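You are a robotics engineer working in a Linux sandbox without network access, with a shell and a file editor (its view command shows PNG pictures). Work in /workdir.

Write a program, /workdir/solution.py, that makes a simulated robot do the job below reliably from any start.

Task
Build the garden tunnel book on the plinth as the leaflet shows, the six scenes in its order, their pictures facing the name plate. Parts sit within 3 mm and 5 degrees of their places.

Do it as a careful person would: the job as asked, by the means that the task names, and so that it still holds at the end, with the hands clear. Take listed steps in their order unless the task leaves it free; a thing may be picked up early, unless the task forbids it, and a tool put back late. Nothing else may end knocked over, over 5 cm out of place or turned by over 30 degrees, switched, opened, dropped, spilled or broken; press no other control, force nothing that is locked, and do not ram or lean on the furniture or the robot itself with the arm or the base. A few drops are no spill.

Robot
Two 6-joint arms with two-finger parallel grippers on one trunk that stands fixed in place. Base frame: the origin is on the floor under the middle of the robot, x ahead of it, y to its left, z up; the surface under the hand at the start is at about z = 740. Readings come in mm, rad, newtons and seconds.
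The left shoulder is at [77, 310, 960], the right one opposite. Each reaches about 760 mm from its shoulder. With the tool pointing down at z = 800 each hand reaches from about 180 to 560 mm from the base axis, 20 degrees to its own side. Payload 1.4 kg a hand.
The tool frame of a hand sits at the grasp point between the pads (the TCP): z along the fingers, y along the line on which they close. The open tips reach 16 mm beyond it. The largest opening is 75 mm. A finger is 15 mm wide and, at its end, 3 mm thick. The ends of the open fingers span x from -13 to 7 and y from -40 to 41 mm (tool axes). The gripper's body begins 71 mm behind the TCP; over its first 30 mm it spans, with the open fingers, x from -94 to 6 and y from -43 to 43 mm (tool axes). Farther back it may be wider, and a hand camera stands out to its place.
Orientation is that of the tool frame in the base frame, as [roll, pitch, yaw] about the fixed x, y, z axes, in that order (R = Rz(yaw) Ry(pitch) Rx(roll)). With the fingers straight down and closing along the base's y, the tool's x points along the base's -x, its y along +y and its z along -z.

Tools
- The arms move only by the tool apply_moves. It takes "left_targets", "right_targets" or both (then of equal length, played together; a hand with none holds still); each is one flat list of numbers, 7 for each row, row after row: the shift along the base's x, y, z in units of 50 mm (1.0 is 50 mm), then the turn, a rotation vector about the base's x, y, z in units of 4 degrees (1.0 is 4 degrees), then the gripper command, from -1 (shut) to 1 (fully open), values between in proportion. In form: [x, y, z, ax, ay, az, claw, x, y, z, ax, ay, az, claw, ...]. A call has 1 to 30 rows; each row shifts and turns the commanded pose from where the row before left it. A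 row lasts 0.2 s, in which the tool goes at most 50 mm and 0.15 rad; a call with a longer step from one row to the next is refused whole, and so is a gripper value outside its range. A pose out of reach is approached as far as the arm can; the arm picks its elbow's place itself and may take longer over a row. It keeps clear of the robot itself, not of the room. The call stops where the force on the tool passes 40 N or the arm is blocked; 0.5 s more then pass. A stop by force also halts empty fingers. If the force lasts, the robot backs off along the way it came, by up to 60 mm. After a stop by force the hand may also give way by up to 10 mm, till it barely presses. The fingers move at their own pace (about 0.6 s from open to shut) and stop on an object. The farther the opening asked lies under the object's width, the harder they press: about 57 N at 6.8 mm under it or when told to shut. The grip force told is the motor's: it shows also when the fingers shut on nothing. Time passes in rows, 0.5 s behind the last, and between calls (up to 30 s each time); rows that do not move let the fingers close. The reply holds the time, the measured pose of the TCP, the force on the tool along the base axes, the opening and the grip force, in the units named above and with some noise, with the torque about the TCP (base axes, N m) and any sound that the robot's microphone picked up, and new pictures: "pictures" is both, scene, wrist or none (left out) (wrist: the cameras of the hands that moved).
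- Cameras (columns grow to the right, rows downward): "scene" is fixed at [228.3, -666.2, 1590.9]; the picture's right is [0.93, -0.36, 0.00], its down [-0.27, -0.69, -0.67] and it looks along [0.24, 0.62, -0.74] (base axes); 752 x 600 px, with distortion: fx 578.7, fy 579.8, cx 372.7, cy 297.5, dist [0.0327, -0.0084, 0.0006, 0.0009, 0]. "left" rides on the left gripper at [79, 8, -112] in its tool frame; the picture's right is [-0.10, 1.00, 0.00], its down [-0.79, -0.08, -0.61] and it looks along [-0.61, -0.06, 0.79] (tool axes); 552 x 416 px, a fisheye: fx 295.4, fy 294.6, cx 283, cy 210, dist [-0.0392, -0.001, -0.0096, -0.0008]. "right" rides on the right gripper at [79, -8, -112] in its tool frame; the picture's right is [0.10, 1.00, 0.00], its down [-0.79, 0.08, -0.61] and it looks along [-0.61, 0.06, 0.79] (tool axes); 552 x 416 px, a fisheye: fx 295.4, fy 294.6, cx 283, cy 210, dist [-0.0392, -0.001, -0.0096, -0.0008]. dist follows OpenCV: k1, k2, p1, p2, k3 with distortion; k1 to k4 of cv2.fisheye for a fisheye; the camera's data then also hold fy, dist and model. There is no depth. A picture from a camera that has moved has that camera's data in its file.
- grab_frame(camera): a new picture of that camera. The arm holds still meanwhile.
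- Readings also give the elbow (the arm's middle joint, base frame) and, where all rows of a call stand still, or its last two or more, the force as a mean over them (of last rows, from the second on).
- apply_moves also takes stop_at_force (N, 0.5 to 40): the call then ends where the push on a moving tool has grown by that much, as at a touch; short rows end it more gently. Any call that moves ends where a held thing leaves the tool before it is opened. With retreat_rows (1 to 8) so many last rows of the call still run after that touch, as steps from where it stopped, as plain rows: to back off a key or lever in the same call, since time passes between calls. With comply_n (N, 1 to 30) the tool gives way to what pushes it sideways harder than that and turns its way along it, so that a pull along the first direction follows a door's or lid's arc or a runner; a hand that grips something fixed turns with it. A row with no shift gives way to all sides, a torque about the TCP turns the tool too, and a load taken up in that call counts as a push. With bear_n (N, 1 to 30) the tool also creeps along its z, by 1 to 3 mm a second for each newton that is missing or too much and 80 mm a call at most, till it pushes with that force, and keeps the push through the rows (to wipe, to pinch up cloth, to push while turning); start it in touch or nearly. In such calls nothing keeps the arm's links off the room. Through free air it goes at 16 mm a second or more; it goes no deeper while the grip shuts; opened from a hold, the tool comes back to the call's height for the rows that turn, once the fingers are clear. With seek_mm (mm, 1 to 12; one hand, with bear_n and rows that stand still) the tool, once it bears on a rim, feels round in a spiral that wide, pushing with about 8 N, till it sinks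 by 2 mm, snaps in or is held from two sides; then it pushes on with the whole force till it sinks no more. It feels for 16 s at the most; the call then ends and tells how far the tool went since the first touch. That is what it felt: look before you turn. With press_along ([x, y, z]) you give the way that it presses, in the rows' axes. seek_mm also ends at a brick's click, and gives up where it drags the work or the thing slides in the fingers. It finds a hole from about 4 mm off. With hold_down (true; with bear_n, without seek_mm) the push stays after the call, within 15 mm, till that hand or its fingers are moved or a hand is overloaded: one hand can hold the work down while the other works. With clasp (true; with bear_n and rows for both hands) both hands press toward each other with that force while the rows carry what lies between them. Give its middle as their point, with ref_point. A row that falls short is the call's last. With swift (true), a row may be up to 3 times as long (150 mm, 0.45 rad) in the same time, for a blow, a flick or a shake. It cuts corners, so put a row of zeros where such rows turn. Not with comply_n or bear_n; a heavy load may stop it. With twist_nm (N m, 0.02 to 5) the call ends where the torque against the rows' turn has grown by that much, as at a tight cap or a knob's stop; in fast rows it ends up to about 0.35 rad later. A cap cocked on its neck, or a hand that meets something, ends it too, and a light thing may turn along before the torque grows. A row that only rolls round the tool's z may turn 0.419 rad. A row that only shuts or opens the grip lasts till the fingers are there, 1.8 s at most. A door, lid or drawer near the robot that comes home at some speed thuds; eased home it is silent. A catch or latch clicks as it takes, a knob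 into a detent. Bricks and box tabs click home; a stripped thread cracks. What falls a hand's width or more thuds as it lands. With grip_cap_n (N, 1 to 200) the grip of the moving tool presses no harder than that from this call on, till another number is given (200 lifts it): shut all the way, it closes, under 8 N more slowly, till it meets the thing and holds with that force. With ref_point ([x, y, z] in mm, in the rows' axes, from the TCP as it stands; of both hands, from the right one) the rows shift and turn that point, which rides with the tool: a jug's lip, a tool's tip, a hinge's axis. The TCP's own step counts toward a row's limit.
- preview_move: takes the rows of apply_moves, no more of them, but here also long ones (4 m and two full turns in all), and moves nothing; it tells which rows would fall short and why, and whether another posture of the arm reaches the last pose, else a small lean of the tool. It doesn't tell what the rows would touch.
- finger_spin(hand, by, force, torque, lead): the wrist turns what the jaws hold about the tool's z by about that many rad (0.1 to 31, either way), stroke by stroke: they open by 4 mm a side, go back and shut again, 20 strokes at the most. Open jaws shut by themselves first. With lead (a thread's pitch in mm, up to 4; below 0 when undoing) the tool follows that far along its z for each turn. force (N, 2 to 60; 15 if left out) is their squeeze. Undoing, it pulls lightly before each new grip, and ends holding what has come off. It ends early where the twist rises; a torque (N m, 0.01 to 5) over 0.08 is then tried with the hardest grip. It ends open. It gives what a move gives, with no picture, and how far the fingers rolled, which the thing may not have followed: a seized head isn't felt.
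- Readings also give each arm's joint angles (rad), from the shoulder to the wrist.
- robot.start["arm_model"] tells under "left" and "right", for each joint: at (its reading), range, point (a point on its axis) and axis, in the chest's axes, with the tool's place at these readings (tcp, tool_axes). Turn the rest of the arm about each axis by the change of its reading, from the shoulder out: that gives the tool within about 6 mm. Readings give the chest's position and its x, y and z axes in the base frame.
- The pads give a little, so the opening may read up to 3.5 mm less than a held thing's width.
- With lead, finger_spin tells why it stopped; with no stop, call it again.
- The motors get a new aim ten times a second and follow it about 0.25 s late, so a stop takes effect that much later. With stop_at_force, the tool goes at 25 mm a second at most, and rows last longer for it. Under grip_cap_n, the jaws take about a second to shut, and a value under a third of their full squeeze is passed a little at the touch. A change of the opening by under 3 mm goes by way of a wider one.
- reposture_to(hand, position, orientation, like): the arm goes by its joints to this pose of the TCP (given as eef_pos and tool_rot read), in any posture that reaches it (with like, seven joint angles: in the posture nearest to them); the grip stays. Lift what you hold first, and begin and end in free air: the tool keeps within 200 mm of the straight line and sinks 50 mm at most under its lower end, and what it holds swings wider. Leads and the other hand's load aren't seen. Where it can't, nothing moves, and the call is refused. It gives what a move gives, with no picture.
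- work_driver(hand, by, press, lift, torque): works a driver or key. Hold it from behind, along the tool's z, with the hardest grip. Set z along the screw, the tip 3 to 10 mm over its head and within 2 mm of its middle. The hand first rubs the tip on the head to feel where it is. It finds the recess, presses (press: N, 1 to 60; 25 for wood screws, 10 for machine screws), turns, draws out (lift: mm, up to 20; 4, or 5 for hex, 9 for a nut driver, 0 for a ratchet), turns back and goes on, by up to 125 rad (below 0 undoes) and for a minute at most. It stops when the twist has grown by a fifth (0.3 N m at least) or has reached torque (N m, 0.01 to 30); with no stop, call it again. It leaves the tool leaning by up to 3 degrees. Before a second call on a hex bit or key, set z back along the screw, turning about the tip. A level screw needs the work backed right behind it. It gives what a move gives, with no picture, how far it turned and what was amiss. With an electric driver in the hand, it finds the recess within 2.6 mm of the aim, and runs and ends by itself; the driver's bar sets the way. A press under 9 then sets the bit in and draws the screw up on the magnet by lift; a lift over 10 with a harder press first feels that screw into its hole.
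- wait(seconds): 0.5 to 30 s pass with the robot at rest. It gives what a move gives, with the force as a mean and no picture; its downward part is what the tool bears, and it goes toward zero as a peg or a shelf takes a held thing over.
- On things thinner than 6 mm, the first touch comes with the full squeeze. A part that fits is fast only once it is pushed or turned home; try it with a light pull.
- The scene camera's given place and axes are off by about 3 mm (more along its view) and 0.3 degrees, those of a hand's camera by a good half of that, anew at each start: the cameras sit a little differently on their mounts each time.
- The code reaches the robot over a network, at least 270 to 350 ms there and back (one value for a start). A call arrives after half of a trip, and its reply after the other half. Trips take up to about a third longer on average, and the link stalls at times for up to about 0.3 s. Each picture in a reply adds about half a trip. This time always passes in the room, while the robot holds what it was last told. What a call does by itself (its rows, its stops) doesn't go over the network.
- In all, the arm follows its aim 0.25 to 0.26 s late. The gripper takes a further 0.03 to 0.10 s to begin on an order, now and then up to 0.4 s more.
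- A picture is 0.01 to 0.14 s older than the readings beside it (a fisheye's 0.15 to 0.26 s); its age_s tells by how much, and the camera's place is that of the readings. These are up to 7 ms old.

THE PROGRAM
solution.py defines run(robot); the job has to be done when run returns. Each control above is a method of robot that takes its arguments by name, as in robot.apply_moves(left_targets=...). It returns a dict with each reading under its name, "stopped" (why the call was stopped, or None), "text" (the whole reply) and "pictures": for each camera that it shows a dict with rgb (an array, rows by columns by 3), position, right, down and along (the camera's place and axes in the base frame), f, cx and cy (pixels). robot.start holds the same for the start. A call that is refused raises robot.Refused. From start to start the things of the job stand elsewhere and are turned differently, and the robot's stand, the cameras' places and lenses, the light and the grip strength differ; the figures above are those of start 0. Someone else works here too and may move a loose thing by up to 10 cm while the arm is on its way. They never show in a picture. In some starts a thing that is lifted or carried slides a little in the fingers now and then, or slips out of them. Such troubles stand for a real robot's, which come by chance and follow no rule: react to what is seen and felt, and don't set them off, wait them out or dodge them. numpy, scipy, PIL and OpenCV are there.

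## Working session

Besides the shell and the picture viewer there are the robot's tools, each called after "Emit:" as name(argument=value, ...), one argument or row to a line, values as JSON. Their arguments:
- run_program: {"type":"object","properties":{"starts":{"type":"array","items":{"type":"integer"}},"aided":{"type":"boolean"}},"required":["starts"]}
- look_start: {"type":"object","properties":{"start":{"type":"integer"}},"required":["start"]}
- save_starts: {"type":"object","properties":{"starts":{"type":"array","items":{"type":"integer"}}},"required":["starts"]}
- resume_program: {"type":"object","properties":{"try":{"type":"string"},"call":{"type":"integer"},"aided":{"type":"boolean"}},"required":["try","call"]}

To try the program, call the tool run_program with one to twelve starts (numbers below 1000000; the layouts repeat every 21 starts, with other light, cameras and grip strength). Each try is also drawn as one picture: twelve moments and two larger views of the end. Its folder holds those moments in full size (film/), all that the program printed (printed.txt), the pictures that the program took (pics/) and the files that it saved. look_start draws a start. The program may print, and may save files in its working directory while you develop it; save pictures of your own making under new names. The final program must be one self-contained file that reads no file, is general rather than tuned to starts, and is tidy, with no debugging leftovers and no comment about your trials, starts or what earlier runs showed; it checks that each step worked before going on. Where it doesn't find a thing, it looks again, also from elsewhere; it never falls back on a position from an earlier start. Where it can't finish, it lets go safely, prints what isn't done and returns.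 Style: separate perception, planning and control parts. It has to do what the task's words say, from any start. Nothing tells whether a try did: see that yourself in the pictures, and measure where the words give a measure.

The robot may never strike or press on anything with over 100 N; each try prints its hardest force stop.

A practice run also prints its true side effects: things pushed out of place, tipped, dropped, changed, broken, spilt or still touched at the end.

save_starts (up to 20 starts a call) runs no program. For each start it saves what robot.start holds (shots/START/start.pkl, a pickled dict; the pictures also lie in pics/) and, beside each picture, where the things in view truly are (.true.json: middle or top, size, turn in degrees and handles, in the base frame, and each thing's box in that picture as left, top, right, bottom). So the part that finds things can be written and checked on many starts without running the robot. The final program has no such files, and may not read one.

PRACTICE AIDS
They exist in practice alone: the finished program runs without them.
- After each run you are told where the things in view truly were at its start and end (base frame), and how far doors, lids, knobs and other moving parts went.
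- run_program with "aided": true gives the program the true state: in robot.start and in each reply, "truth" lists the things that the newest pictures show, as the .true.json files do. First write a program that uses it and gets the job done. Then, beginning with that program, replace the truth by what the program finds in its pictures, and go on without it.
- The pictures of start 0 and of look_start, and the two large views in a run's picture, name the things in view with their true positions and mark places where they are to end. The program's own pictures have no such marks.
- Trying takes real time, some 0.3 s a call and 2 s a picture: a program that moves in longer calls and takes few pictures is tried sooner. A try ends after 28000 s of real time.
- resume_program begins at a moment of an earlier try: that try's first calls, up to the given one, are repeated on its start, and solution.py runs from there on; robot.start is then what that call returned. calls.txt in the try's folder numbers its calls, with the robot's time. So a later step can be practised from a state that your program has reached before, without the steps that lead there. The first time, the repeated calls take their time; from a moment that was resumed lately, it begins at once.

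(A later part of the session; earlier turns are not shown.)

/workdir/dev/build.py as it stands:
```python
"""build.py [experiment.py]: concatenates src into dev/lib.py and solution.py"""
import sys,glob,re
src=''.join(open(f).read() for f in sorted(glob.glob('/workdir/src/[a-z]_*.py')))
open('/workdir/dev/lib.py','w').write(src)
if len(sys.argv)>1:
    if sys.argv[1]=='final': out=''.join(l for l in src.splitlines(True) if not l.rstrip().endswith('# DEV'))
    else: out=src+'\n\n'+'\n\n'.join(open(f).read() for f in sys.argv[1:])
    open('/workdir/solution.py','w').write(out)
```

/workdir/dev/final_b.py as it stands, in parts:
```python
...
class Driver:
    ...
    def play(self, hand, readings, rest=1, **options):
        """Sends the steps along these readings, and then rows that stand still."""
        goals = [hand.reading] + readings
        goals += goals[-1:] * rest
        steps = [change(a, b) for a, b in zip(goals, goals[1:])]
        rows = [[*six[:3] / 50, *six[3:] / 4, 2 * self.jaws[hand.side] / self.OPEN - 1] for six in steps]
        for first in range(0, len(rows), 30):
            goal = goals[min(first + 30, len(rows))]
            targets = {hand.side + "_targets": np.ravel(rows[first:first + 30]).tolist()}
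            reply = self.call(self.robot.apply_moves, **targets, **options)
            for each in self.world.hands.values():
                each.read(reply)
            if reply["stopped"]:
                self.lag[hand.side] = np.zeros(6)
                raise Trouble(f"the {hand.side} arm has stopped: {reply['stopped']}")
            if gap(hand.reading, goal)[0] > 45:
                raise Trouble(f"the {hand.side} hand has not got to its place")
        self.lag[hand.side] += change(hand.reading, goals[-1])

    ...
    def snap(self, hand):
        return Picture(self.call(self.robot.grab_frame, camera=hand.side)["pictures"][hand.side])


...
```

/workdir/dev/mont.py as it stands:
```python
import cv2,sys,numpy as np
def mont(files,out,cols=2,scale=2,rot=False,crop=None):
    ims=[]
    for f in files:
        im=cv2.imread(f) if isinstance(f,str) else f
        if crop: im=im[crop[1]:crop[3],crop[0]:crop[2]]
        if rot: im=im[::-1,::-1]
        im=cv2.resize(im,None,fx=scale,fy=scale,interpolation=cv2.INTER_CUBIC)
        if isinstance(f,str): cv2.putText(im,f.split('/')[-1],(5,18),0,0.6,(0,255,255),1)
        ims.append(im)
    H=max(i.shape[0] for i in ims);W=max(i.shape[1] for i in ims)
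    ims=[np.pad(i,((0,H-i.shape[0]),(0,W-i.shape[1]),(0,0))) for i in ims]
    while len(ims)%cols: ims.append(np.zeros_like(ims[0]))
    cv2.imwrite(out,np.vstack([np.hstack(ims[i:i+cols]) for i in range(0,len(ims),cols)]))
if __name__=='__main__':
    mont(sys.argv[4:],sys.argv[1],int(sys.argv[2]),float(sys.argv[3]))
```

Emit:
run_program(
  starts=[149,150,151,152,153,154,155,156,157,158,159,160],
)

```text
start 149: the program ran to its end; ended at 755 s after 421 calls; force stops 0; side effects: none; picture: runs/036_start149/film.png
truly, at the start (base frame, mm): weighted plinth middle [589.0, -8.0, 753.0], turned -92.0 degrees; grooved wall middle [530.0, 331.0, 799.0], turned -90.0 degrees; grooved wall middle [530.0, 276.0, 799.0], turned -90.0 degrees; blue sky scene middle [598.0, 160.0, 786.0], turned -90.0 degrees; yellow cottage scene middle [510.0, 160.0, 786.0], turned -90.0 degrees; green fence scene middle [466.0, 160.0, 786.0], turned -90.0 degrees; purple vine scene middle [484.0, -248.0, 786.0], turned -90.0 degrees; pink blossom scene middle [554.0, 160.0, 786.0], turned -90.0 degrees; cream arch scene middle [550.0, -248.0, 786.0], turned -90.0 degrees; pergola roof middle [371.0, -25.0, 751.0], turned 37.0 degrees; gold crest middle [596.0, -378.0, 772.0], turned -90.0 degrees; board for walls and scenes middle [530.0, 230.0, 751.0], turned -90.0 degrees; board for roof and scenes middle [530.0, -320.0, 750.0], turned -90.0 degrees
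truly, at the end (base frame, mm): weighted plinth middle [323.0, 4.0, 753.0], turned -49.0 degrees; grooved wall middle [356.0, -34.0, 802.0], turned 131.0 degrees; grooved wall middle [291.0, 42.0, 802.0], turned -49.0 degrees; blue sky scene middle [354.0, 29.0, 803.0], turned -50.0 degrees; yellow cottage scene middle [341.0, 20.0, 803.0], turned -49.0 degrees; green fence scene middle [329.0, 9.0, 803.0], turned -49.0 degrees; purple vine scene middle [317.0, -1.0, 803.0], turned -49.0 degrees; pink blossom scene middle [306.0, -12.0, 803.0], turned -50.0 degrees; cream arch scene middle [293.0, -21.0, 803.0], turned -49.0 degrees; pergola roof middle [324.0, 4.0, 853.0], turned -49.0 degrees; gold crest middle [323.0, 4.0, 871.0], turned -49.0 degrees; board for roof and scenes middle [530.0, -320.0, 750.0], turned -90.0 degrees; board for walls and scenes middle [530.0, 230.0, 751.0], turned -90.0 degrees
the fingers have not got round the plinth

start 150: the program ran to its end; ended at 655 s after 377 calls; force stops 0; side effects: none; picture: runs/036_start150/film.png
truly, at the start (base frame, mm): weighted plinth middle [546.0, -30.0, 753.0], turned 95.0 degrees; grooved wall middle [536.0, 365.0, 799.0], turned -95.0 degrees; grooved wall middle [532.0, 310.0, 799.0], turned -95.0 degrees; blue sky scene middle [590.0, 189.0, 786.0], turned -95.0 degrees; yellow cottage scene middle [502.0, 196.0, 786.0], turned -95.0 degrees; green fence scene middle [459.0, 199.0, 786.0], turned -95.0 degrees; purple vine scene middle [484.0, -198.0, 786.0], turned -90.0 degrees; pink blossom scene middle [546.0, 192.0, 786.0], turned -95.0 degrees; cream arch scene middle [550.0, -198.0, 786.0], turned -90.0 degrees; pergola roof middle [512.0, -375.0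, 760.0], turned 83.0 degrees; gold crest middle [596.0, -328.0, 772.0], turned -90.0 degrees; board for walls and scenes middle [528.0, 264.0, 751.0], turned -95.0 degrees
truly, at the end (base frame, mm): weighted plinth middle [329.0, -1.0, 753.0], turned 130.0 degrees; grooved wall middle [298.0, 37.0, 802.0], turned -50.0 degrees; grooved wall middle [362.0, -39.0, 802.0], turned 130.0 degrees; blue sky scene middle [299.0, -26.0, 803.0], turned 130.0 degrees; yellow cottage scene middle [312.0, -17.0, 803.0], turned 130.0 degrees; green fence scene middle [323.0, -6.0, 803.0], turned 130.0 degrees; purple vine scene middle [336.0, 4.0, 803.0], turned 130.0 degrees; pink blossom scene middle [348.0, 15.0, 803.0], turned 130.0 degrees; cream arch scene middle [361.0, 24.0, 803.0], turned 131.0 degrees; pergola roof middle [330.0, -1.0, 853.0], turned 130.0 degrees; gold crest middle [330.0, -1.0, 871.0], turned 130.0 degrees; board for walls and scenes middle [528.0, 264.0, 751.0], turned -95.0 degrees; board for roof and scenes middle [530.0, -270.0, 750.0], turned -90.0 degrees

start 151: the program ran to its end; ended at 674 s after 376 calls; force stops 0; side effects: none; picture: runs/036_start151/film.png
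truly, at the start (base frame, mm): weighted plinth middle [455.0, 12.0, 753.0], turned 131.0 degrees; grooved wall middle [549.0, 375.0, 799.0], turned -94.0 degrees; grooved wall middle [545.0, 320.0, 799.0], turned -94.0 degrees; blue sky scene middle [605.0, 199.0, 786.0], turned -94.0 degrees; yellow cottage scene middle [517.0, 205.0, 786.0], turned -94.0 degrees; green fence scene middle [473.0, 208.0, 786.0], turned -94.0 degrees; purple vine scene middle [480.0, -209.0, 786.0], turned -82.0 degrees; pink blossom scene middle [561.0, 202.0, 786.0], turned -94.0 degrees; cream arch scene middle [545.0, -199.0, 786.0], turned -82.0 degrees; pergola roof middle [462.0, -389.0, 760.0], turned -146.0 degrees; gold crest middle [610.0, -321.0, 772.0], turned -82.0 degrees; board for roof and scenes middle [536.0, -273.0, 750.0], turned -82.0 degrees; board for walls and scenes middle [542.0, 274.0, 751.0], turned -94.0 degrees
truly, at the end (base frame, mm): weighted plinth middle [324.0, 7.0, 753.0], turned 132.0 degrees; grooved wall middle [291.0, 43.0, 802.0], turned -48.0 degrees; grooved wall middle [358.0, -30.0, 802.0], turned 132.0 degrees; blue sky scene middle [294.0, -20.0, 803.0], turned 133.0 degrees; yellow cottage scene middle [307.0, -10.0, 803.0], turned 133.0 degrees; green fence scene middle [318.0, 1.0, 803.0], turned 133.0 degrees; purple vine scene middle [330.0, 13.0, 803.0], turned 133.0 degrees; pink blossom scene middle [342.0, 22.0, 803.0], turned 133.0 degrees; cream arch scene middle [354.0, 33.0, 803.0], turned 133.0 degrees; pergola roof middle [325.0, 6.0, 853.0], turned -47.0 degrees; gold crest middle [324.0, 6.0, 871.0], turned 133.0 degrees; board for roof and scenes middle [536.0, -273.0, 750.0], turned -82.0 degrees; board for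 walls and scenes middle [542.0, 274.0, 751.0], turned -94.0 degrees

start 152: the program ran to its end; ended at 630 s after 365 calls; force stops 0; side effects: none; picture: runs/036_start152/film.png
truly, at the start (base frame, mm): weighted plinth middle [456.0, 110.0, 753.0], turned -162.0 degrees; grooved wall middle [536.0, 460.0, 799.0], turned -94.0 degrees; grooved wall middle [533.0, 405.0, 799.0], turned -94.0 degrees; blue sky scene middle [593.0, 285.0, 786.0], turned -94.0 degrees; yellow cottage scene middle [505.0, 291.0, 786.0], turned -94.0 degrees; green fence scene middle [461.0, 293.0, 786.0], turned -94.0 degrees; purple vine scene middle [506.0, -111.0, 786.0], turned -88.0 degrees; pink blossom scene middle [549.0, 288.0, 786.0], turned -94.0 degrees; cream arch scene middle [572.0, -108.0, 786.0], turned -88.0 degrees; pergola roof middle [433.0, -275.0, 758.0], turned 35.0 degrees; gold crest middle [623.0, -237.0, 772.0], turned -88.0 degrees; board for walls and scenes middle [530.0, 359.0, 751.0], turned -94.0 degrees; board for roof and scenes middle [555.0, -181.0, 750.0], turned -88.0 degrees
truly, at the end (base frame, mm): weighted plinth middle [322.0, 6.0, 753.0], turned 132.0 degrees; grooved wall middle [288.0, 43.0, 802.0], turned -49.0 degrees; grooved wall middle [355.0, -31.0, 802.0], turned 131.0 degrees; blue sky scene middle [291.0, -20.0, 803.0], turned 132.0 degrees; yellow cottage scene middle [304.0, -10.0, 803.0], turned 132.0 degrees; green fence scene middle [316.0, 1.0, 803.0], turned 132.0 degrees; purple vine scene middle [327.0, 13.0, 803.0], turned 132.0 degrees; pink blossom scene middle [340.0, 21.0, 803.0], turned 132.0 degrees; cream arch scene middle [351.0, 33.0, 803.0], turned 132.0 degrees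; pergola roof middle [322.0, 6.0, 853.0], turned 132.0 degrees; gold crest middle [322.0, 6.0, 871.0], turned 132.0 degrees; board for walls and scenes middle [530.0, 359.0, 751.0], turned -94.0 degrees; board for roof and scenes middle [553.0, -182.0, 750.0], turned -89.0 degrees

start 153: the program ran to its end; ended at 632 s after 359 calls; force stops 0; side effects: none; picture: runs/036_start153/film.png
truly, at the start (base frame, mm): weighted plinth middle [493.0, 85.0, 753.0], turned -9.0 degrees; grooved wall middle [525.0, 428.0, 799.0], turned -90.0 degrees; grooved wall middle [525.0, 373.0, 799.0], turned -90.0 degrees; blue sky scene middle [594.0, 257.0, 786.0], turned -90.0 degrees; yellow cottage scene middle [506.0, 256.0, 786.0], turned -90.0 degrees; green fence scene middle [462.0, 256.0, 786.0], turned -90.0 degrees; purple vine scene middle [492.0, -136.0, 786.0], turned -87.0 degrees; pink blossom scene middle [550.0, 257.0, 786.0], turned -90.0 degrees; cream arch scene middle [558.0, -133.0, 786.0], turned -87.0 degrees; pergola roof middle [455.0, -338.0, 760.0], turned -57.0 degrees; gold crest middle [610.0, -260.0, 772.0], turned -87.0 degrees; board for walls and scenes middle [525.0, 326.0, 751.0], turned -90.0 degrees; board for roof and scenes middle [542.0, -205.0, 750.0], turned -87.0 degrees
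truly, at the end (base frame, mm): weighted plinth middle [322.0, 7.0, 753.0], turned -48.0 degrees; grooved wall middle [355.0, -30.0, 802.0], turned 132.0 degrees; grooved wall middle [289.0, 44.0, 802.0], turned -48.0 degrees; blue sky scene middle [352.0, 34.0, 803.0], turned -48.0 degrees; yellow cottage scene middle [340.0, 23.0, 803.0], turned -48.0 degrees; green fence scene middle [328.0, 11.0, 803.0], turned -48.0 degrees; purple vine scene middle [317.0, 2.0, 803.0], turned -48.0 degrees; pink blossom scene middle [305.0, -10.0, 803.0], turned -48.0 degrees; cream arch scene middle [293.0, -20.0, 803.0], turned -48.0 degrees; pergola roof middle [323.0, 7.0, 853.0], turned 132.0 degrees; gold crest middle [323.0, 7.0, 871.0], turned -48.0 degrees; board for walls and scenes middle [525.0, 326.0, 751.0], turned -90.0 degrees; board for roof and scenes middle [541.0, -206.0, 750.0], turned -87.0 degrees

start 154: the program ran to its end; ended at 746 s after 391 calls; force stops 0; side effects: none; picture: runs/036_start154/film.png
truly, at the start (base frame, mm): weighted plinth middle [371.0, 36.0, 753.0], turned -5.0 degrees; grooved wall middle [524.0, 399.0, 799.0], turned -90.0 degrees; grooved wall middle [524.0, 344.0, 799.0], turned -90.0 degrees; blue sky scene middle [592.0, 227.0, 786.0], turned -90.0 degrees; yellow cottage scene middle [503.0, 228.0, 786.0], turned -90.0 degrees; green fence scene middle [459.0, 228.0, 786.0], turned -90.0 degrees; purple vine scene middle [475.0, -143.0, 786.0], turned -79.0 degrees; pink blossom scene middle [547.0, 228.0, 786.0], turned -90.0 degrees; cream arch scene middle [540.0, -130.0, 786.0], turned -79.0 degrees; pergola roof middle [515.0, -296.0, 760.0], turned 66.0 degrees; gold crest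 middle [611.0, -248.0, 772.0], turned -79.0 degrees; board for walls and scenes middle [524.0, 298.0, 751.0], turned -90.0 degrees
truly, at the end (base frame, mm): weighted plinth middle [323.0, 7.0, 753.0], turned -48.0 degrees; grooved wall middle [355.0, -30.0, 802.0], turned 132.0 degrees; grooved wall middle [289.0, 44.0, 802.0], turned -48.0 degrees; blue sky scene middle [352.0, 35.0, 803.0], turned -48.0 degrees; yellow cottage scene middle [339.0, 23.0, 803.0], turned -48.0 degrees; green fence scene middle [328.0, 13.0, 803.0], turned -48.0 degrees; purple vine scene middle [316.0, 2.0, 803.0], turned -48.0 degrees; pink blossom scene middle [304.0, -8.0, 803.0], turned -48.0 degrees; cream arch scene middle [263.0, -44.0, 759.0], turned -136.0 degrees; pergola roof middle [322.0, 7.0, 853.0], turned -48.0 degrees; gold crest middle [322.0, 8.0, 871.0], turned -48.0 degrees; board for walls and scenes middle [524.0, 298.0, 751.0], turned -90.0 degrees; board for roof and scenes middle [534.0, -205.0, 750.0], turned -79.0 degrees
the cream has not gone in
the roof is not to be seen where it was put

start 155: the program ran to its end; ended at 655 s after 365 calls; force stops 0; side effects: none; picture: runs/036_start155/film.png
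truly, at the start (base frame, mm): weighted plinth middle [430.0, 38.0, 753.0], turned 7.0 degrees; grooved wall middle [556.0, 414.0, 799.0], turned -105.0 degrees; grooved wall middle [542.0, 361.0, 799.0], turned -105.0 degrees; blue sky scene middle [578.0, 231.0, 786.0], turned -105.0 degrees; yellow cottage scene middle [493.0, 253.0, 786.0], turned -105.0 degrees; green fence scene middle [451.0, 264.0, 786.0], turned -105.0 degrees; purple vine scene middle [515.0, -140.0, 786.0], turned -92.0 degrees; pink blossom scene middle [536.0, 242.0, 786.0], turned -105.0 degrees; cream arch scene middle [581.0, -142.0, 786.0], turned -92.0 degrees; pergola roof middle [432.0, -308.0, 757.0], turned -104.0 degrees; gold crest middle [623.0, -274.0, 772.0], turned -92.0 degrees; board for roof and scenes middle [559.0, -213.0, 750.0], turned -92.0 degrees; board for walls and scenes middle [530.0, 316.0, 751.0], turned -105.0 degrees
truly, at the end (base frame, mm): weighted plinth middle [323.0, 6.0, 753.0], turned -48.0 degrees; grooved wall middle [356.0, -31.0, 802.0], turned 132.0 degrees; grooved wall middle [290.0, 44.0, 802.0], turned -48.0 degrees; blue sky scene middle [352.0, 34.0, 803.0], turned -48.0 degrees; yellow cottage scene middle [341.0, 22.0, 803.0], turned -48.0 degrees; green fence scene middle [328.0, 12.0, 803.0], turned -48.0 degrees; purple vine scene middle [316.0, 2.0, 803.0], turned -48.0 degrees; pink blossom scene middle [304.0, -9.0, 803.0], turned -48.0 degrees; cream arch scene middle [294.0, -20.0, 803.0], turned -48.0 degrees; pergola roof middle [323.0, 7.0, 853.0], turned 132.0 degrees; gold crest middle [323.0, 7.0, 871.0], turned -48.0 degrees; board for walls and scenes middle [530.0, 316.0, 751.0], turned -105.0 degrees; board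 for roof and scenes middle [558.0, -214.0, 750.0], turned -92.0 degrees

start 156: the program ran to its end; ended at 635 s after 367 calls; force stops 0; side effects: none; picture: runs/036_start156/film.png
truly, at the start (base frame, mm): weighted plinth middle [414.0, 75.0, 753.0], turned -31.0 degrees; grooved wall middle [551.0, 424.0, 799.0], turned -94.0 degrees; grooved wall middle [547.0, 369.0, 799.0], turned -94.0 degrees; blue sky scene middle [608.0, 248.0, 786.0], turned -94.0 degrees; yellow cottage scene middle [520.0, 254.0, 786.0], turned -94.0 degrees; green fence scene middle [477.0, 257.0, 786.0], turned -94.0 degrees; purple vine scene middle [467.0, -159.0, 786.0], turned -75.0 degrees; pink blossom scene middle [564.0, 251.0, 786.0], turned -94.0 degrees; cream arch scene middle [530.0, -142.0, 786.0], turned -75.0 degrees; pergola roof middle [505.0, -369.0, 759.0], turned -102.0 degrees; gold crest middle [610.0, -255.0, 772.0], turned -75.0 degrees; board for walls and scenes middle [545.0, 323.0, 751.0], turned -94.0 degrees; board for roof and scenes middle [531.0, -216.0, 750.0], turned -75.0 degrees
truly, at the end (base frame, mm): weighted plinth middle [327.0, 3.0, 753.0], turned -48.0 degrees; grooved wall middle [360.0, -34.0, 802.0], turned 132.0 degrees; grooved wall middle [294.0, 39.0, 802.0], turned -48.0 degrees; blue sky scene middle [356.0, 29.0, 803.0], turned -49.0 degrees; yellow cottage scene middle [345.0, 18.0, 803.0], turned -48.0 degrees; green fence scene middle [333.0, 8.0, 803.0], turned -49.0 degrees; purple vine scene middle [321.0, -3.0, 803.0], turned -48.0 degrees; pink blossom scene middle [308.0, -13.0, 803.0], turned -48.0 degrees; cream arch scene middle [297.0, -25.0, 803.0], turned -48.0 degrees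; pergola roof middle [327.0, 3.0, 853.0], turned 132.0 degrees; gold crest middle [327.0, 4.0, 871.0], turned -48.0 degrees; board for walls and scenes middle [545.0, 323.0, 751.0], turned -94.0 degrees; board for roof and scenes middle [531.0, -216.0, 750.0], turned -75.0 degrees

start 157: the program ran to its end; ended at 643 s after 374 calls; force stops 0; side effects: none; picture: runs/036_start157/film.png
truly, at the start (base frame, mm): weighted plinth middle [428.0, 11.0, 753.0], turned -93.0 degrees; grooved wall middle [536.0, 380.0, 799.0], turned -89.0 degrees; grooved wall middle [536.0, 325.0, 799.0], turned -89.0 degrees; blue sky scene middle [606.0, 210.0, 786.0], turned -89.0 degrees; yellow cottage scene middle [518.0, 209.0, 786.0], turned -89.0 degrees; green fence scene middle [474.0, 208.0, 786.0], turned -89.0 degrees; purple vine scene middle [484.0, -198.0, 786.0], turned -90.0 degrees; pink blossom scene middle [562.0, 209.0, 786.0], turned -89.0 degrees; cream arch scene middle [550.0, -198.0, 786.0], turned -90.0 degrees; pergola roof middle [393.0, -217.0, 756.0], turned -84.0 degrees; gold crest middle [596.0, -328.0, 772.0], turned -90.0 degrees; board for roof and scenes middle [530.0, -270.0, 750.0], turned -90.0 degrees; board for walls and scenes middle [537.0, 279.0, 751.0], turned -89.0 degrees
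truly, at the end (base frame, mm): weighted plinth middle [327.0, 4.0, 753.0], turned -47.0 degrees; grooved wall middle [362.0, -31.0, 802.0], turned 134.0 degrees; grooved wall middle [293.0, 40.0, 802.0], turned -47.0 degrees; blue sky scene middle [357.0, 32.0, 803.0], turned -46.0 degrees; yellow cottage scene middle [345.0, 21.0, 803.0], turned -46.0 degrees; green fence scene middle [334.0, 9.0, 803.0], turned -46.0 degrees; purple vine scene middle [322.0, -1.0, 803.0], turned -46.0 degrees; pink blossom scene middle [310.0, -12.0, 803.0], turned -47.0 degrees; cream arch scene middle [299.0, -23.0, 803.0], turned -46.0 degrees; pergola roof middle [327.0, 5.0, 853.0], turned 134.0 degrees; gold crest middle [328.0, 5.0, 871.0], turned -46.0 degrees; board for roof and scenes middle [530.0, -270.0, 750.0], turned -90.0 degrees; board for walls and scenes middle [537.0, 279.0, 751.0], turned -89.0 degrees

start 158: the program ran to its end; ended at 646 s after 361 calls; force stops 0; side effects: none; picture: runs/036_start158/film.png
truly, at the start (base frame, mm): weighted plinth middle [513.0, 73.0, 753.0], turned 80.0 degrees; grooved wall middle [538.0, 420.0, 799.0], turned -91.0 degrees; grooved wall middle [537.0, 365.0, 799.0], turned -91.0 degrees; blue sky scene middle [604.0, 247.0, 786.0], turned -91.0 degrees; yellow cottage scene middle [516.0, 249.0, 786.0], turned -91.0 degrees; green fence scene middle [472.0, 249.0, 786.0], turned -91.0 degrees; purple vine scene middle [512.0, -137.0, 786.0], turned -97.0 degrees; pink blossom scene middle [560.0, 248.0, 786.0], turned -91.0 degrees; cream arch scene middle [578.0, -145.0, 786.0], turned -97.0 degrees; pergola roof middle [431.0, -133.0, 757.0], turned 91.0 degrees; gold crest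 middle [608.0, -280.0, 772.0], turned -97.0 degrees; board for walls and scenes middle [537.0, 318.0, 751.0], turned -91.0 degrees; board for roof and scenes middle [550.0, -214.0, 750.0], turned -97.0 degrees
truly, at the end (base frame, mm): weighted plinth middle [312.0, 29.0, 753.0], turned 134.0 degrees; grooved wall middle [278.0, 65.0, 802.0], turned -46.0 degrees; grooved wall middle [347.0, -6.0, 802.0], turned 134.0 degrees; blue sky scene middle [284.0, 1.0, 803.0], turned 134.0 degrees; yellow cottage scene middle [295.0, 12.0, 803.0], turned 134.0 degrees; green fence scene middle [307.0, 24.0, 803.0], turned 134.0 degrees; purple vine scene middle [317.0, 35.0, 803.0], turned 134.0 degrees; pink blossom scene middle [330.0, 46.0, 803.0], turned 134.0 degrees; cream arch scene middle [342.0, 58.0, 803.0], turned 134.0 degrees; pergola roof middle [313.0, 30.0, 853.0], turned 134.0 degrees; gold crest middle [313.0, 29.0, 871.0], turned 134.0 degrees; board for walls and scenes middle [537.0, 318.0, 751.0], turned -91.0 degrees; board for roof and scenes middle [549.0, -214.0, 750.0], turned -97.0 degrees

start 159: the program ran to its end; ended at 624 s after 363 calls; force stops 0; side effects: none; picture: runs/036_start159/film.png
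truly, at the start (base frame, mm): weighted plinth middle [487.0, 52.0, 753.0], turned 15.0 degrees; grooved wall middle [545.0, 427.0, 799.0], turned -91.0 degrees; grooved wall middle [544.0, 372.0, 799.0], turned -91.0 degrees; blue sky scene middle [610.0, 254.0, 786.0], turned -91.0 degrees; yellow cottage scene middle [522.0, 256.0, 786.0], turned -91.0 degrees; green fence scene middle [478.0, 256.0, 786.0], turned -91.0 degrees; purple vine scene middle [499.0, -164.0, 786.0], turned -85.0 degrees; pink blossom scene middle [566.0, 255.0, 786.0], turned -91.0 degrees; cream arch scene middle [565.0, -159.0, 786.0], turned -85.0 degrees; pergola roof middle [428.0, -313.0, 757.0], turned 179.0 degrees; gold crest middle [622.0, -284.0, 772.0], turned -85.0 degrees; board for walls and scenes middle [543.0, 325.0, 751.0], turned -91.0 degrees; board for roof and scenes middle [551.0, -232.0, 750.0], turned -85.0 degrees
truly, at the end (base frame, mm): weighted plinth middle [322.0, 7.0, 753.0], turned -48.0 degrees; grooved wall middle [356.0, -29.0, 802.0], turned 132.0 degrees; grooved wall middle [289.0, 44.0, 802.0], turned -48.0 degrees; blue sky scene middle [352.0, 35.0, 803.0], turned -48.0 degrees; yellow cottage scene middle [340.0, 23.0, 803.0], turned -48.0 degrees; green fence scene middle [328.0, 12.0, 803.0], turned -47.0 degrees; purple vine scene middle [316.0, 1.0, 803.0], turned -47.0 degrees; pink blossom scene middle [304.0, -9.0, 803.0], turned -48.0 degrees; cream arch scene middle [293.0, -20.0, 803.0], turned -47.0 degrees; pergola roof middle [322.0, 7.0, 853.0], turned 132.0 degrees; gold crest middle [322.0, 7.0, 871.0], turned -48.0 degrees; board for walls and scenes middle [543.0, 325.0, 751.0], turned -91.0 degrees; board for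 roof and scenes middle [551.0, -232.0, 750.0], turned -85.0 degrees

start 160: the program ran to its end; ended at 657 s after 362 calls; force stops 0; side effects: none; picture: runs/036_start160/film.png
truly, at the start (base frame, mm): weighted plinth middle [354.0, 28.0, 753.0], turned 129.0 degrees; grooved wall middle [533.0, 438.0, 799.0], turned -96.0 degrees; grooved wall middle [527.0, 383.0, 799.0], turned -96.0 degrees; blue sky scene middle [583.0, 260.0, 786.0], turned -96.0 degrees; yellow cottage scene middle [496.0, 269.0, 786.0], turned -96.0 degrees; green fence scene middle [452.0, 274.0, 786.0], turned -96.0 degrees; purple vine scene middle [484.0, -168.0, 786.0], turned -83.0 degrees; pink blossom scene middle [539.0, 265.0, 786.0], turned -96.0 degrees; cream arch scene middle [550.0, -160.0, 786.0], turned -83.0 degrees; pergola roof middle [468.0, -357.0, 760.0], turned -150.0 degrees; gold crest middle [611.0, -284.0, 772.0], turned -83.0 degrees; board for walls and scenes middle [522.0, 337.0, 751.0], turned -96.0 degrees; board for roof and scenes middle [539.0, -234.0, 750.0], turned -83.0 degrees
truly, at the end (base frame, mm): weighted plinth middle [331.0, 1.0, 753.0], turned 130.0 degrees; grooved wall middle [300.0, 40.0, 802.0], turned -50.0 degrees; grooved wall middle [363.0, -37.0, 802.0], turned 130.0 degrees; blue sky scene middle [301.0, -24.0, 803.0], turned 130.0 degrees; yellow cottage scene middle [313.0, -15.0, 803.0], turned 130.0 degrees; green fence scene middle [326.0, -5.0, 803.0], turned 130.0 degrees; purple vine scene middle [338.0, 6.0, 803.0], turned 130.0 degrees; pink blossom scene middle [349.0, 17.0, 803.0], turned 130.0 degrees; cream arch scene middle [362.0, 28.0, 803.0], turned 130.0 degrees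; pergola roof middle [331.0, 2.0, 853.0], turned -50.0 degrees; gold crest middle [331.0, 1.0, 871.0], turned 130.0 degrees; board for walls and scenes middle [522.0, 337.0, 751.0], turned -96.0 degrees; board for roof and scenes middle [538.0, -235.0, 750.0], turned -84.0 degrees
```

View /workdir/runs/036_start154/film.png

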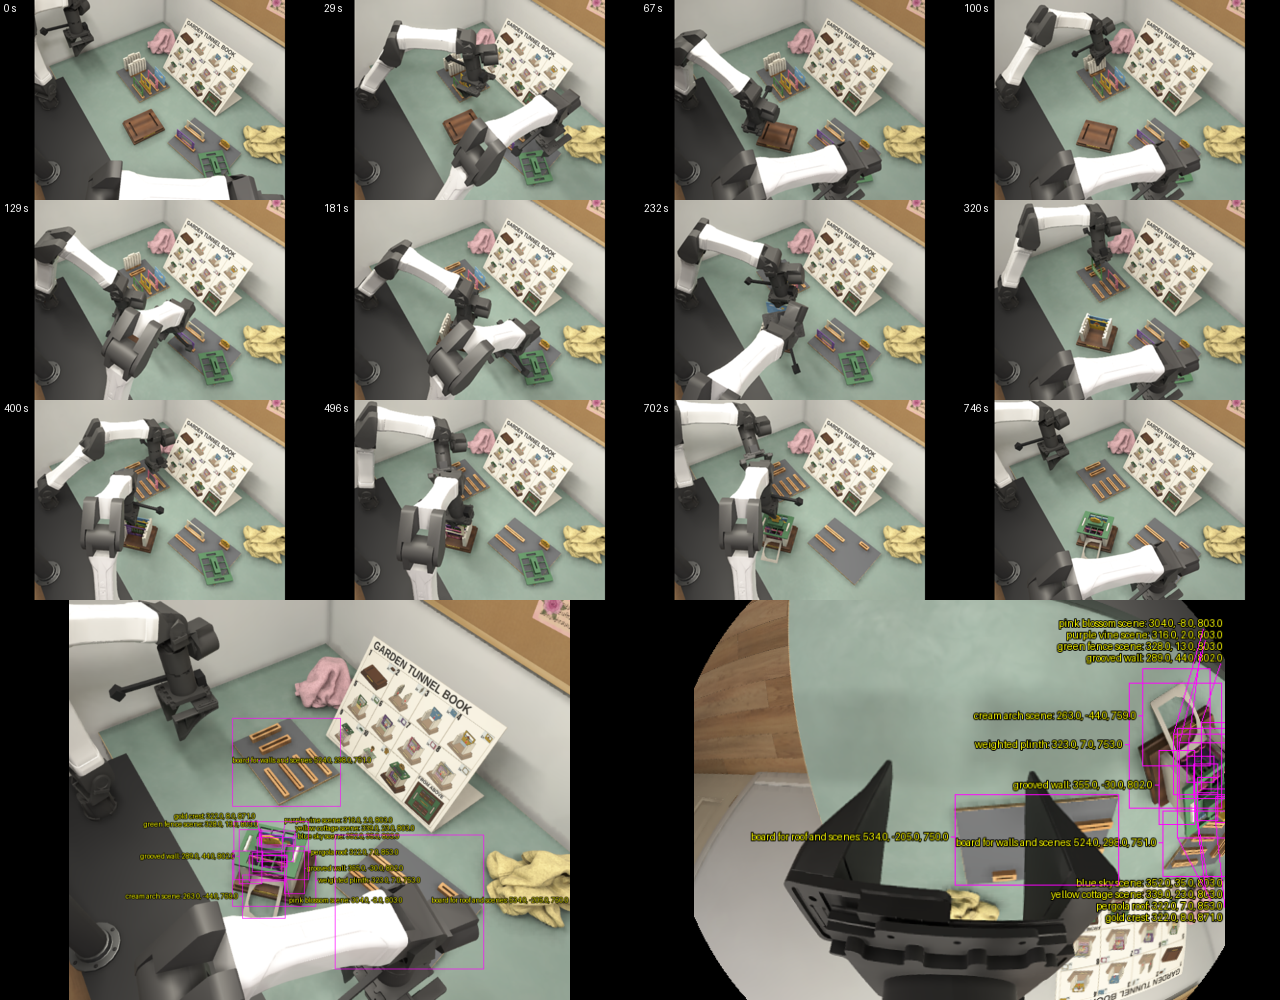

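```bash
cd /workdir/runs/036_start154; ls; cat printed.txt; ls pics | wc -l; ls pics | grep png | tail -75 | tr '\n' ' '; sed -n '258,330p' calls.txt | tr '\n' ';' | sed 's/apply_moves/M/g; s/grab_frame/G/g'
```

```text
calls.txt
film
film.png
pics
printed.txt
solution.py
the cream has not gone in
the roof is not to be seen where it was put
354
267_left.png 270_left.png 274_left.png 281_right.png 282_left.png 284_right.png 285_left.png 287_right.png 288_left.png 290_right.png 291_left.png 293_right.png 294_left.png 298_right.png 301_right.png 304_right.png 310_right.png 315_left.png 316_right.png 318_left.png 319_right.png 322_left.png 323_right.png 327_left.png 328_right.png 330_left.png 331_right.png 334_left.png 335_right.png 337_left.png 338_right.png 340_left.png 341_right.png 344_left.png 345_right.png 348_left.png 351_right.png 354_right.png 358_right.png 365_left.png 366_right.png 368_left.png 369_right.png 371_left.png 372_right.png 375_left.png 376_right.png 378_left.png 379_right.png 381_left.png 382_right.png 384_left.png 385_right.png 387_left.png 388_right.png 391_left.png 395_left.png 397_right.png 400_right.png 406_right.png 413_left.png 414_right.png 416_left.png 417_right.png 419_left.png 420_right.png 422_left.png 423_right.png 425_left.png 426_right.png 428_left.png 429_right.png 432_left.png 435_right.png 439_left.png 258 448.3 s G;259 454.3 s M;260 460.7 s M;261 461.0 s G;262 462.8 s M;263 464.3 s M;264 464.6 s G;265 469.5 s M;266 471.4 s M;267 472.7 s M;268 473.9 s M;269 474.3 s G;270 476.5 s M;271 479.2 s M;272 480.9 s M;273 486.0 s M;274 486.3 s G;275 488.2 s G;276 493.1 s M;277 493.4 s G;278 496.2 s G;279 501.2 s M;280 501.6 s G;281 504.6 s G;282 508.9 s M;283 510.6 s M;284 512.3 s M;285 512.7 s G;286 515.6 s G;287 520.2 s M;288 520.6 s G;289 523.3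 s G;290 527.3 s M;291 527.6 s G;292 531.4 s G;293 535.7 s M;294 536.0 s G;295 539.9 s G;296 545.4 s M;297 545.8 s G;298 549.8 s G;299 556.4 s M;300 556.7 s G;301 559.6 s G;302 565.0 s M;303 566.5 s M;304 566.8 s G;305 571.0 s M;306 576.2 s M;307 576.5 s G;308 578.5 s M;309 579.9 s M;310 580.3 s G;311 582.5 s M;312 584.0 s M;313 585.2 s M;314 585.6 s G;315 591.4 s M;316 593.1 s M;317 597.5 s M;318 599.2 s M;319 603.8 s M;320 604.1 s G;321 605.3 s G;322 609.9 s M;323 610.2 s G;324 613.9 s G;325 619.2 s M;326 619.5 s G;327 623.4 s G;328 628.5 s M;329 628.9 s G;330 632.8 s G;
```

```bash
cd /workdir/runs/036_start154; ls pics | grep png | tr '\n' ' ' | cut -d' ' -f100-150; python /workdir/dev/mont.py /workdir/pics/m154.png 4 0.62 pics/301_right.png pics/304_right.png pics/310_right.png pics/315_left.png pics/316_right.png pics/318_left.png pics/319_right.png pics/322_left.png pics/323_right.png pics/327_left.png pics/328_right.png pics/330_left.png
```

```text
259_left.png 260_right.png 264_left.png 267_left.png 270_left.png 274_left.png 281_right.png 282_left.png 284_right.png 285_left.png 287_right.png 288_left.png 290_right.png 291_left.png 293_right.png 294_left.png 298_right.png 301_right.png 304_right.png 310_right.png 315_left.png 316_right.png 318_left.png 319_right.png 322_left.png 323_right.png 327_left.png 328_right.png 330_left.png 331_right.png 334_left.png 335_right.png 337_left.png 338_right.png 340_left.png 341_right.png 344_left.png 345_right.png 348_left.png 351_right.png 354_right.png 358_right.png 365_left.png 366_right.png 368_left.png 369_right.png 371_left.png 372_right.png 375_left.png 376_right.png 378_left.png
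```

View /workdir/pics/m154.png

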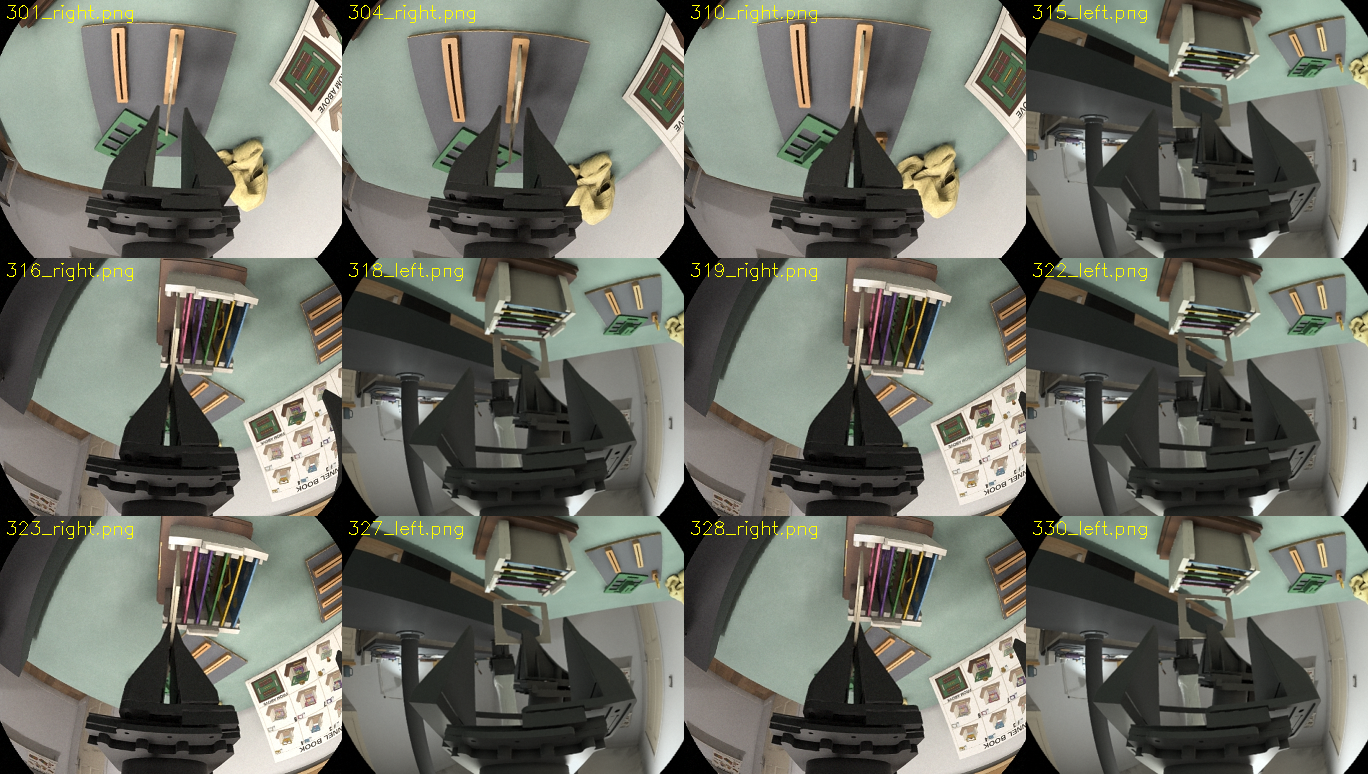

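```bash
cd /workdir/runs/036_start154; cat > /workdir/dev/crop.py <<'EOF'
import sys,cv2,numpy as np
out,cols,s=sys.argv[1],int(sys.argv[2]),float(sys.argv[3]); ims=[]
for a in sys.argv[4:]:
    f,*b=a.split(':'); im=cv2.imread(f); x0,y0,x1,y1=map(int,b[0].split(','))
    im=cv2.resize(im[y0:y1,x0:x1],None,fx=s,fy=s,interpolation=cv2.INTER_CUBIC); cv2.putText(im,f.split('/')[-1],(4,14),0,.5,(0,255,255),1); ims.append(im)
h=max(i.shape[0] for i in ims); w=max(i.shape[1] for i in ims); rows=-(-len(ims)//cols); M=np.zeros((rows*h,cols*w,3),np.uint8)
for k,i in enumerate(ims): M[k//cols*h:k//cols*h+i.shape[0],k%cols*w:k%cols*w+i.shape[1]]=i
cv2.imwrite(out,M)
EOF
R=230,0,430,220; L=210,0,410,220; python /workdir/dev/crop.py /workdir/pics/m154b.png 4 1.75 pics/285_left.png:180,0,380,220 pics/316_right.png:$R pics/319_right.png:$R pics/323_right.png:$R pics/328_right.png:$R pics/331_right.png:$R pics/335_right.png:$R pics/338_right.png:$R pics/341_right.png:$R pics/345_right.png:$R pics/344_left.png:$L pics/348_left.png:$L
```

```text
(no output)
```

View /workdir/pics/m154b.png

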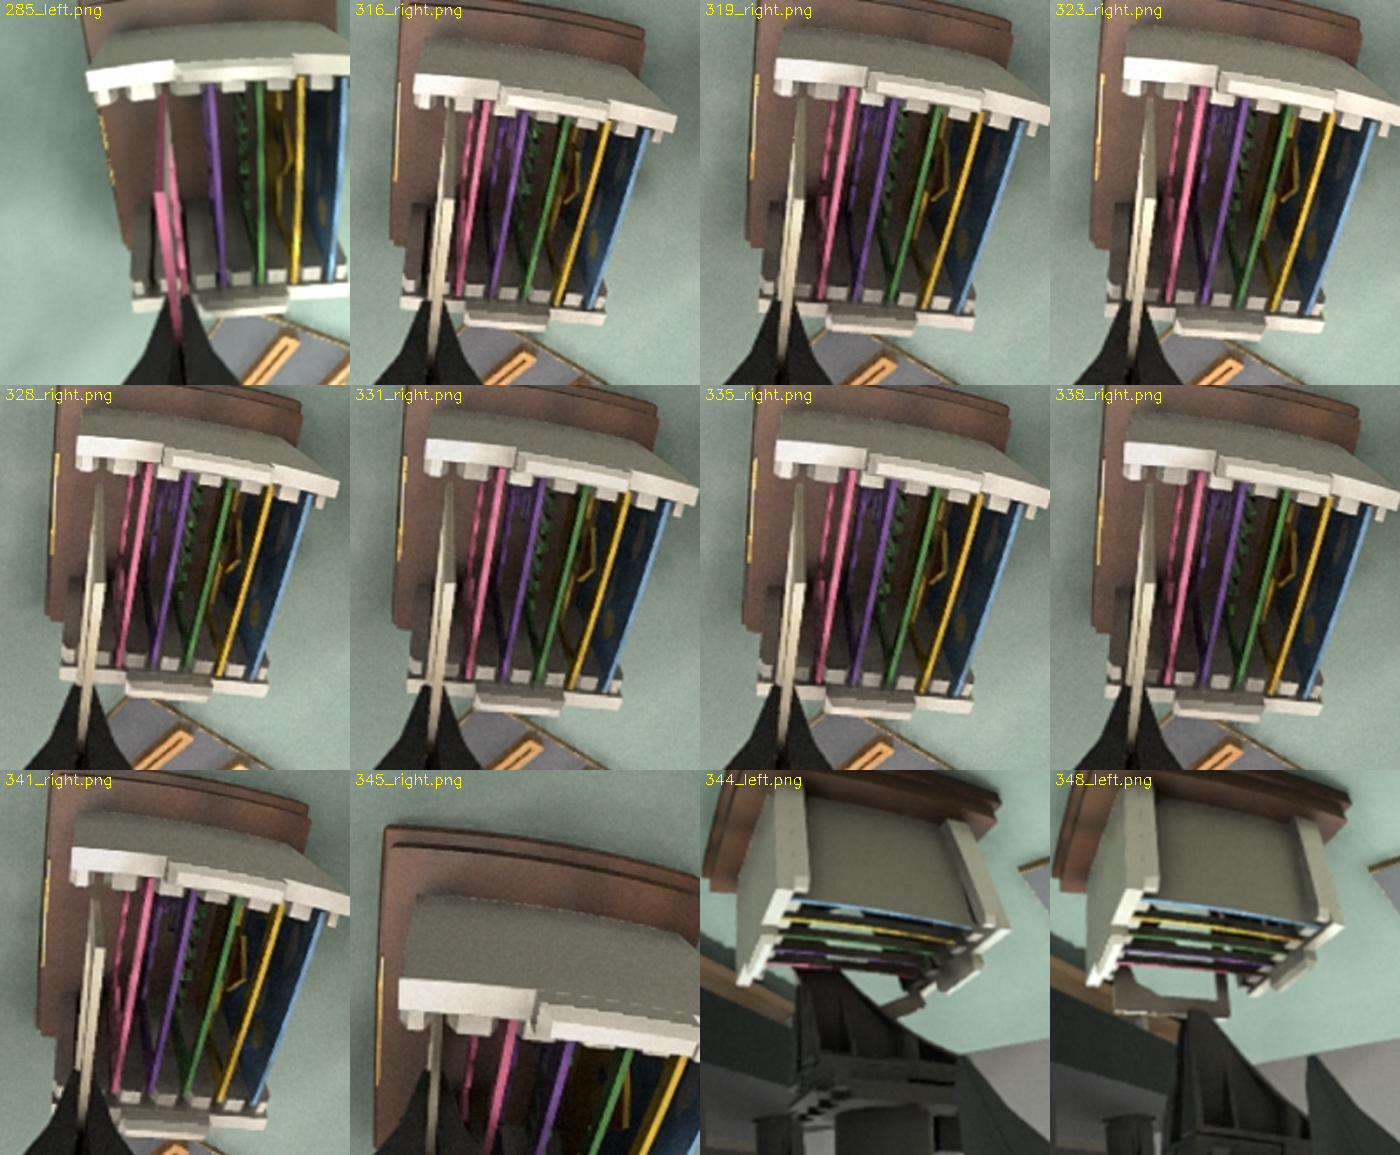

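```bash
cd /workdir/runs/036_start154; L=210,40,410,240; python /workdir/dev/crop.py /workdir/pics/m154c.png 4 1.75 pics/315_left.png:$L pics/318_left.png:$L pics/322_left.png:$L pics/327_left.png:$L pics/330_left.png:$L pics/334_left.png:$L pics/337_left.png:$L pics/340_left.png:$L; cat pics/315_left.json | head -c 900
```

```text
{"position": [414.8, 237.9, 976.4], "right": [0.8788, -0.4688, 0.0892], "down": [-0.1403, -0.0749, 0.9872], "along": [-0.4561, -0.8801, -0.1317], "f": 295.4, "cx": 283.0, "cy": 210.0, "fy": 294.6, "dist": [-0.0392, -0.001, -0.0096, -0.0008], "model": "fisheye", "age_s": 0.204}
```

View /workdir/pics/m154c.png

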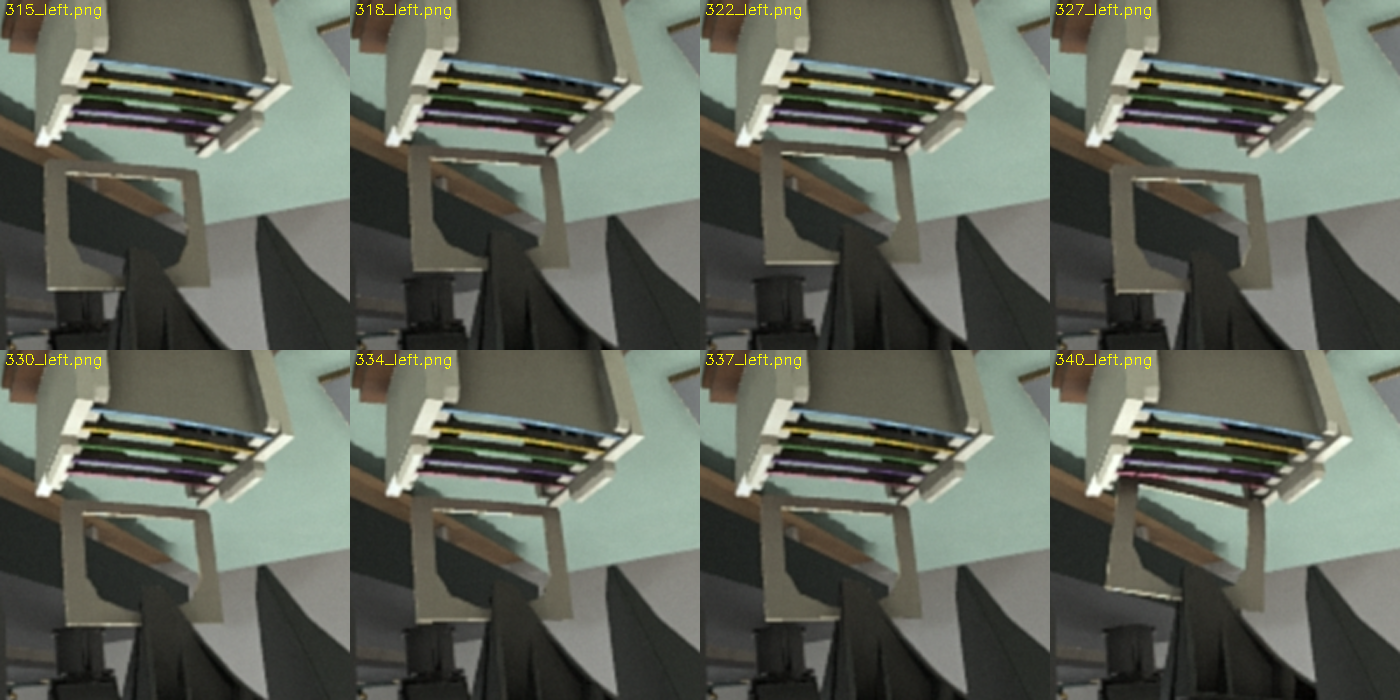

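```bash
cd /workdir; python dev/build.py dev/devtools.py dev/e4.py dev/cfg.py
```

```text
(no output)
```

Emit:
run_program(
  starts=[154],
)

```text
start 154: the program ran to its end; ended at 640 s after 362 calls; force stops 0; side effects: none; picture: runs/037_start154/film.png
truly, at the start (base frame, mm): weighted plinth middle [371.0, 36.0, 753.0], turned -5.0 degrees; grooved wall middle [524.0, 399.0, 799.0], turned -90.0 degrees; grooved wall middle [524.0, 344.0, 799.0], turned -90.0 degrees; blue sky scene middle [592.0, 227.0, 786.0], turned -90.0 degrees; yellow cottage scene middle [503.0, 228.0, 786.0], turned -90.0 degrees; green fence scene middle [459.0, 228.0, 786.0], turned -90.0 degrees; purple vine scene middle [475.0, -143.0, 786.0], turned -79.0 degrees; pink blossom scene middle [547.0, 228.0, 786.0], turned -90.0 degrees; cream arch scene middle [540.0, -130.0, 786.0], turned -79.0 degrees; pergola roof middle [515.0, -296.0, 760.0], turned 66.0 degrees; gold crest middle [611.0, -248.0, 772.0], turned -79.0 degrees; board for walls and scenes middle [524.0, 298.0, 751.0], turned -90.0 degrees
truly, at the end (base frame, mm): weighted plinth middle [321.0, 8.0, 753.0], turned -49.0 degrees; grooved wall middle [353.0, -30.0, 802.0], turned 132.0 degrees; grooved wall middle [288.0, 45.0, 802.0], turned -49.0 degrees; blue sky scene middle [350.0, 34.0, 803.0], turned -49.0 degrees; yellow cottage scene middle [339.0, 23.0, 803.0], turned -49.0 degrees; green fence scene middle [326.0, 13.0, 803.0], turned -49.0 degrees; purple vine scene middle [314.0, 2.0, 803.0], turned -49.0 degrees; pink blossom scene middle [303.0, -8.0, 803.0], turned -49.0 degrees; cream arch scene middle [291.0, -20.0, 803.0], turned -49.0 degrees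; pergola roof middle [320.0, 8.0, 853.0], turned -49.0 degrees; gold crest middle [320.0, 8.0, 871.0], turned -49.0 degrees; board for walls and scenes middle [524.0, 298.0, 751.0], turned -90.0 degrees; board for roof and scenes middle [535.0, -204.0, 750.0], turned -79.0 degrees
```

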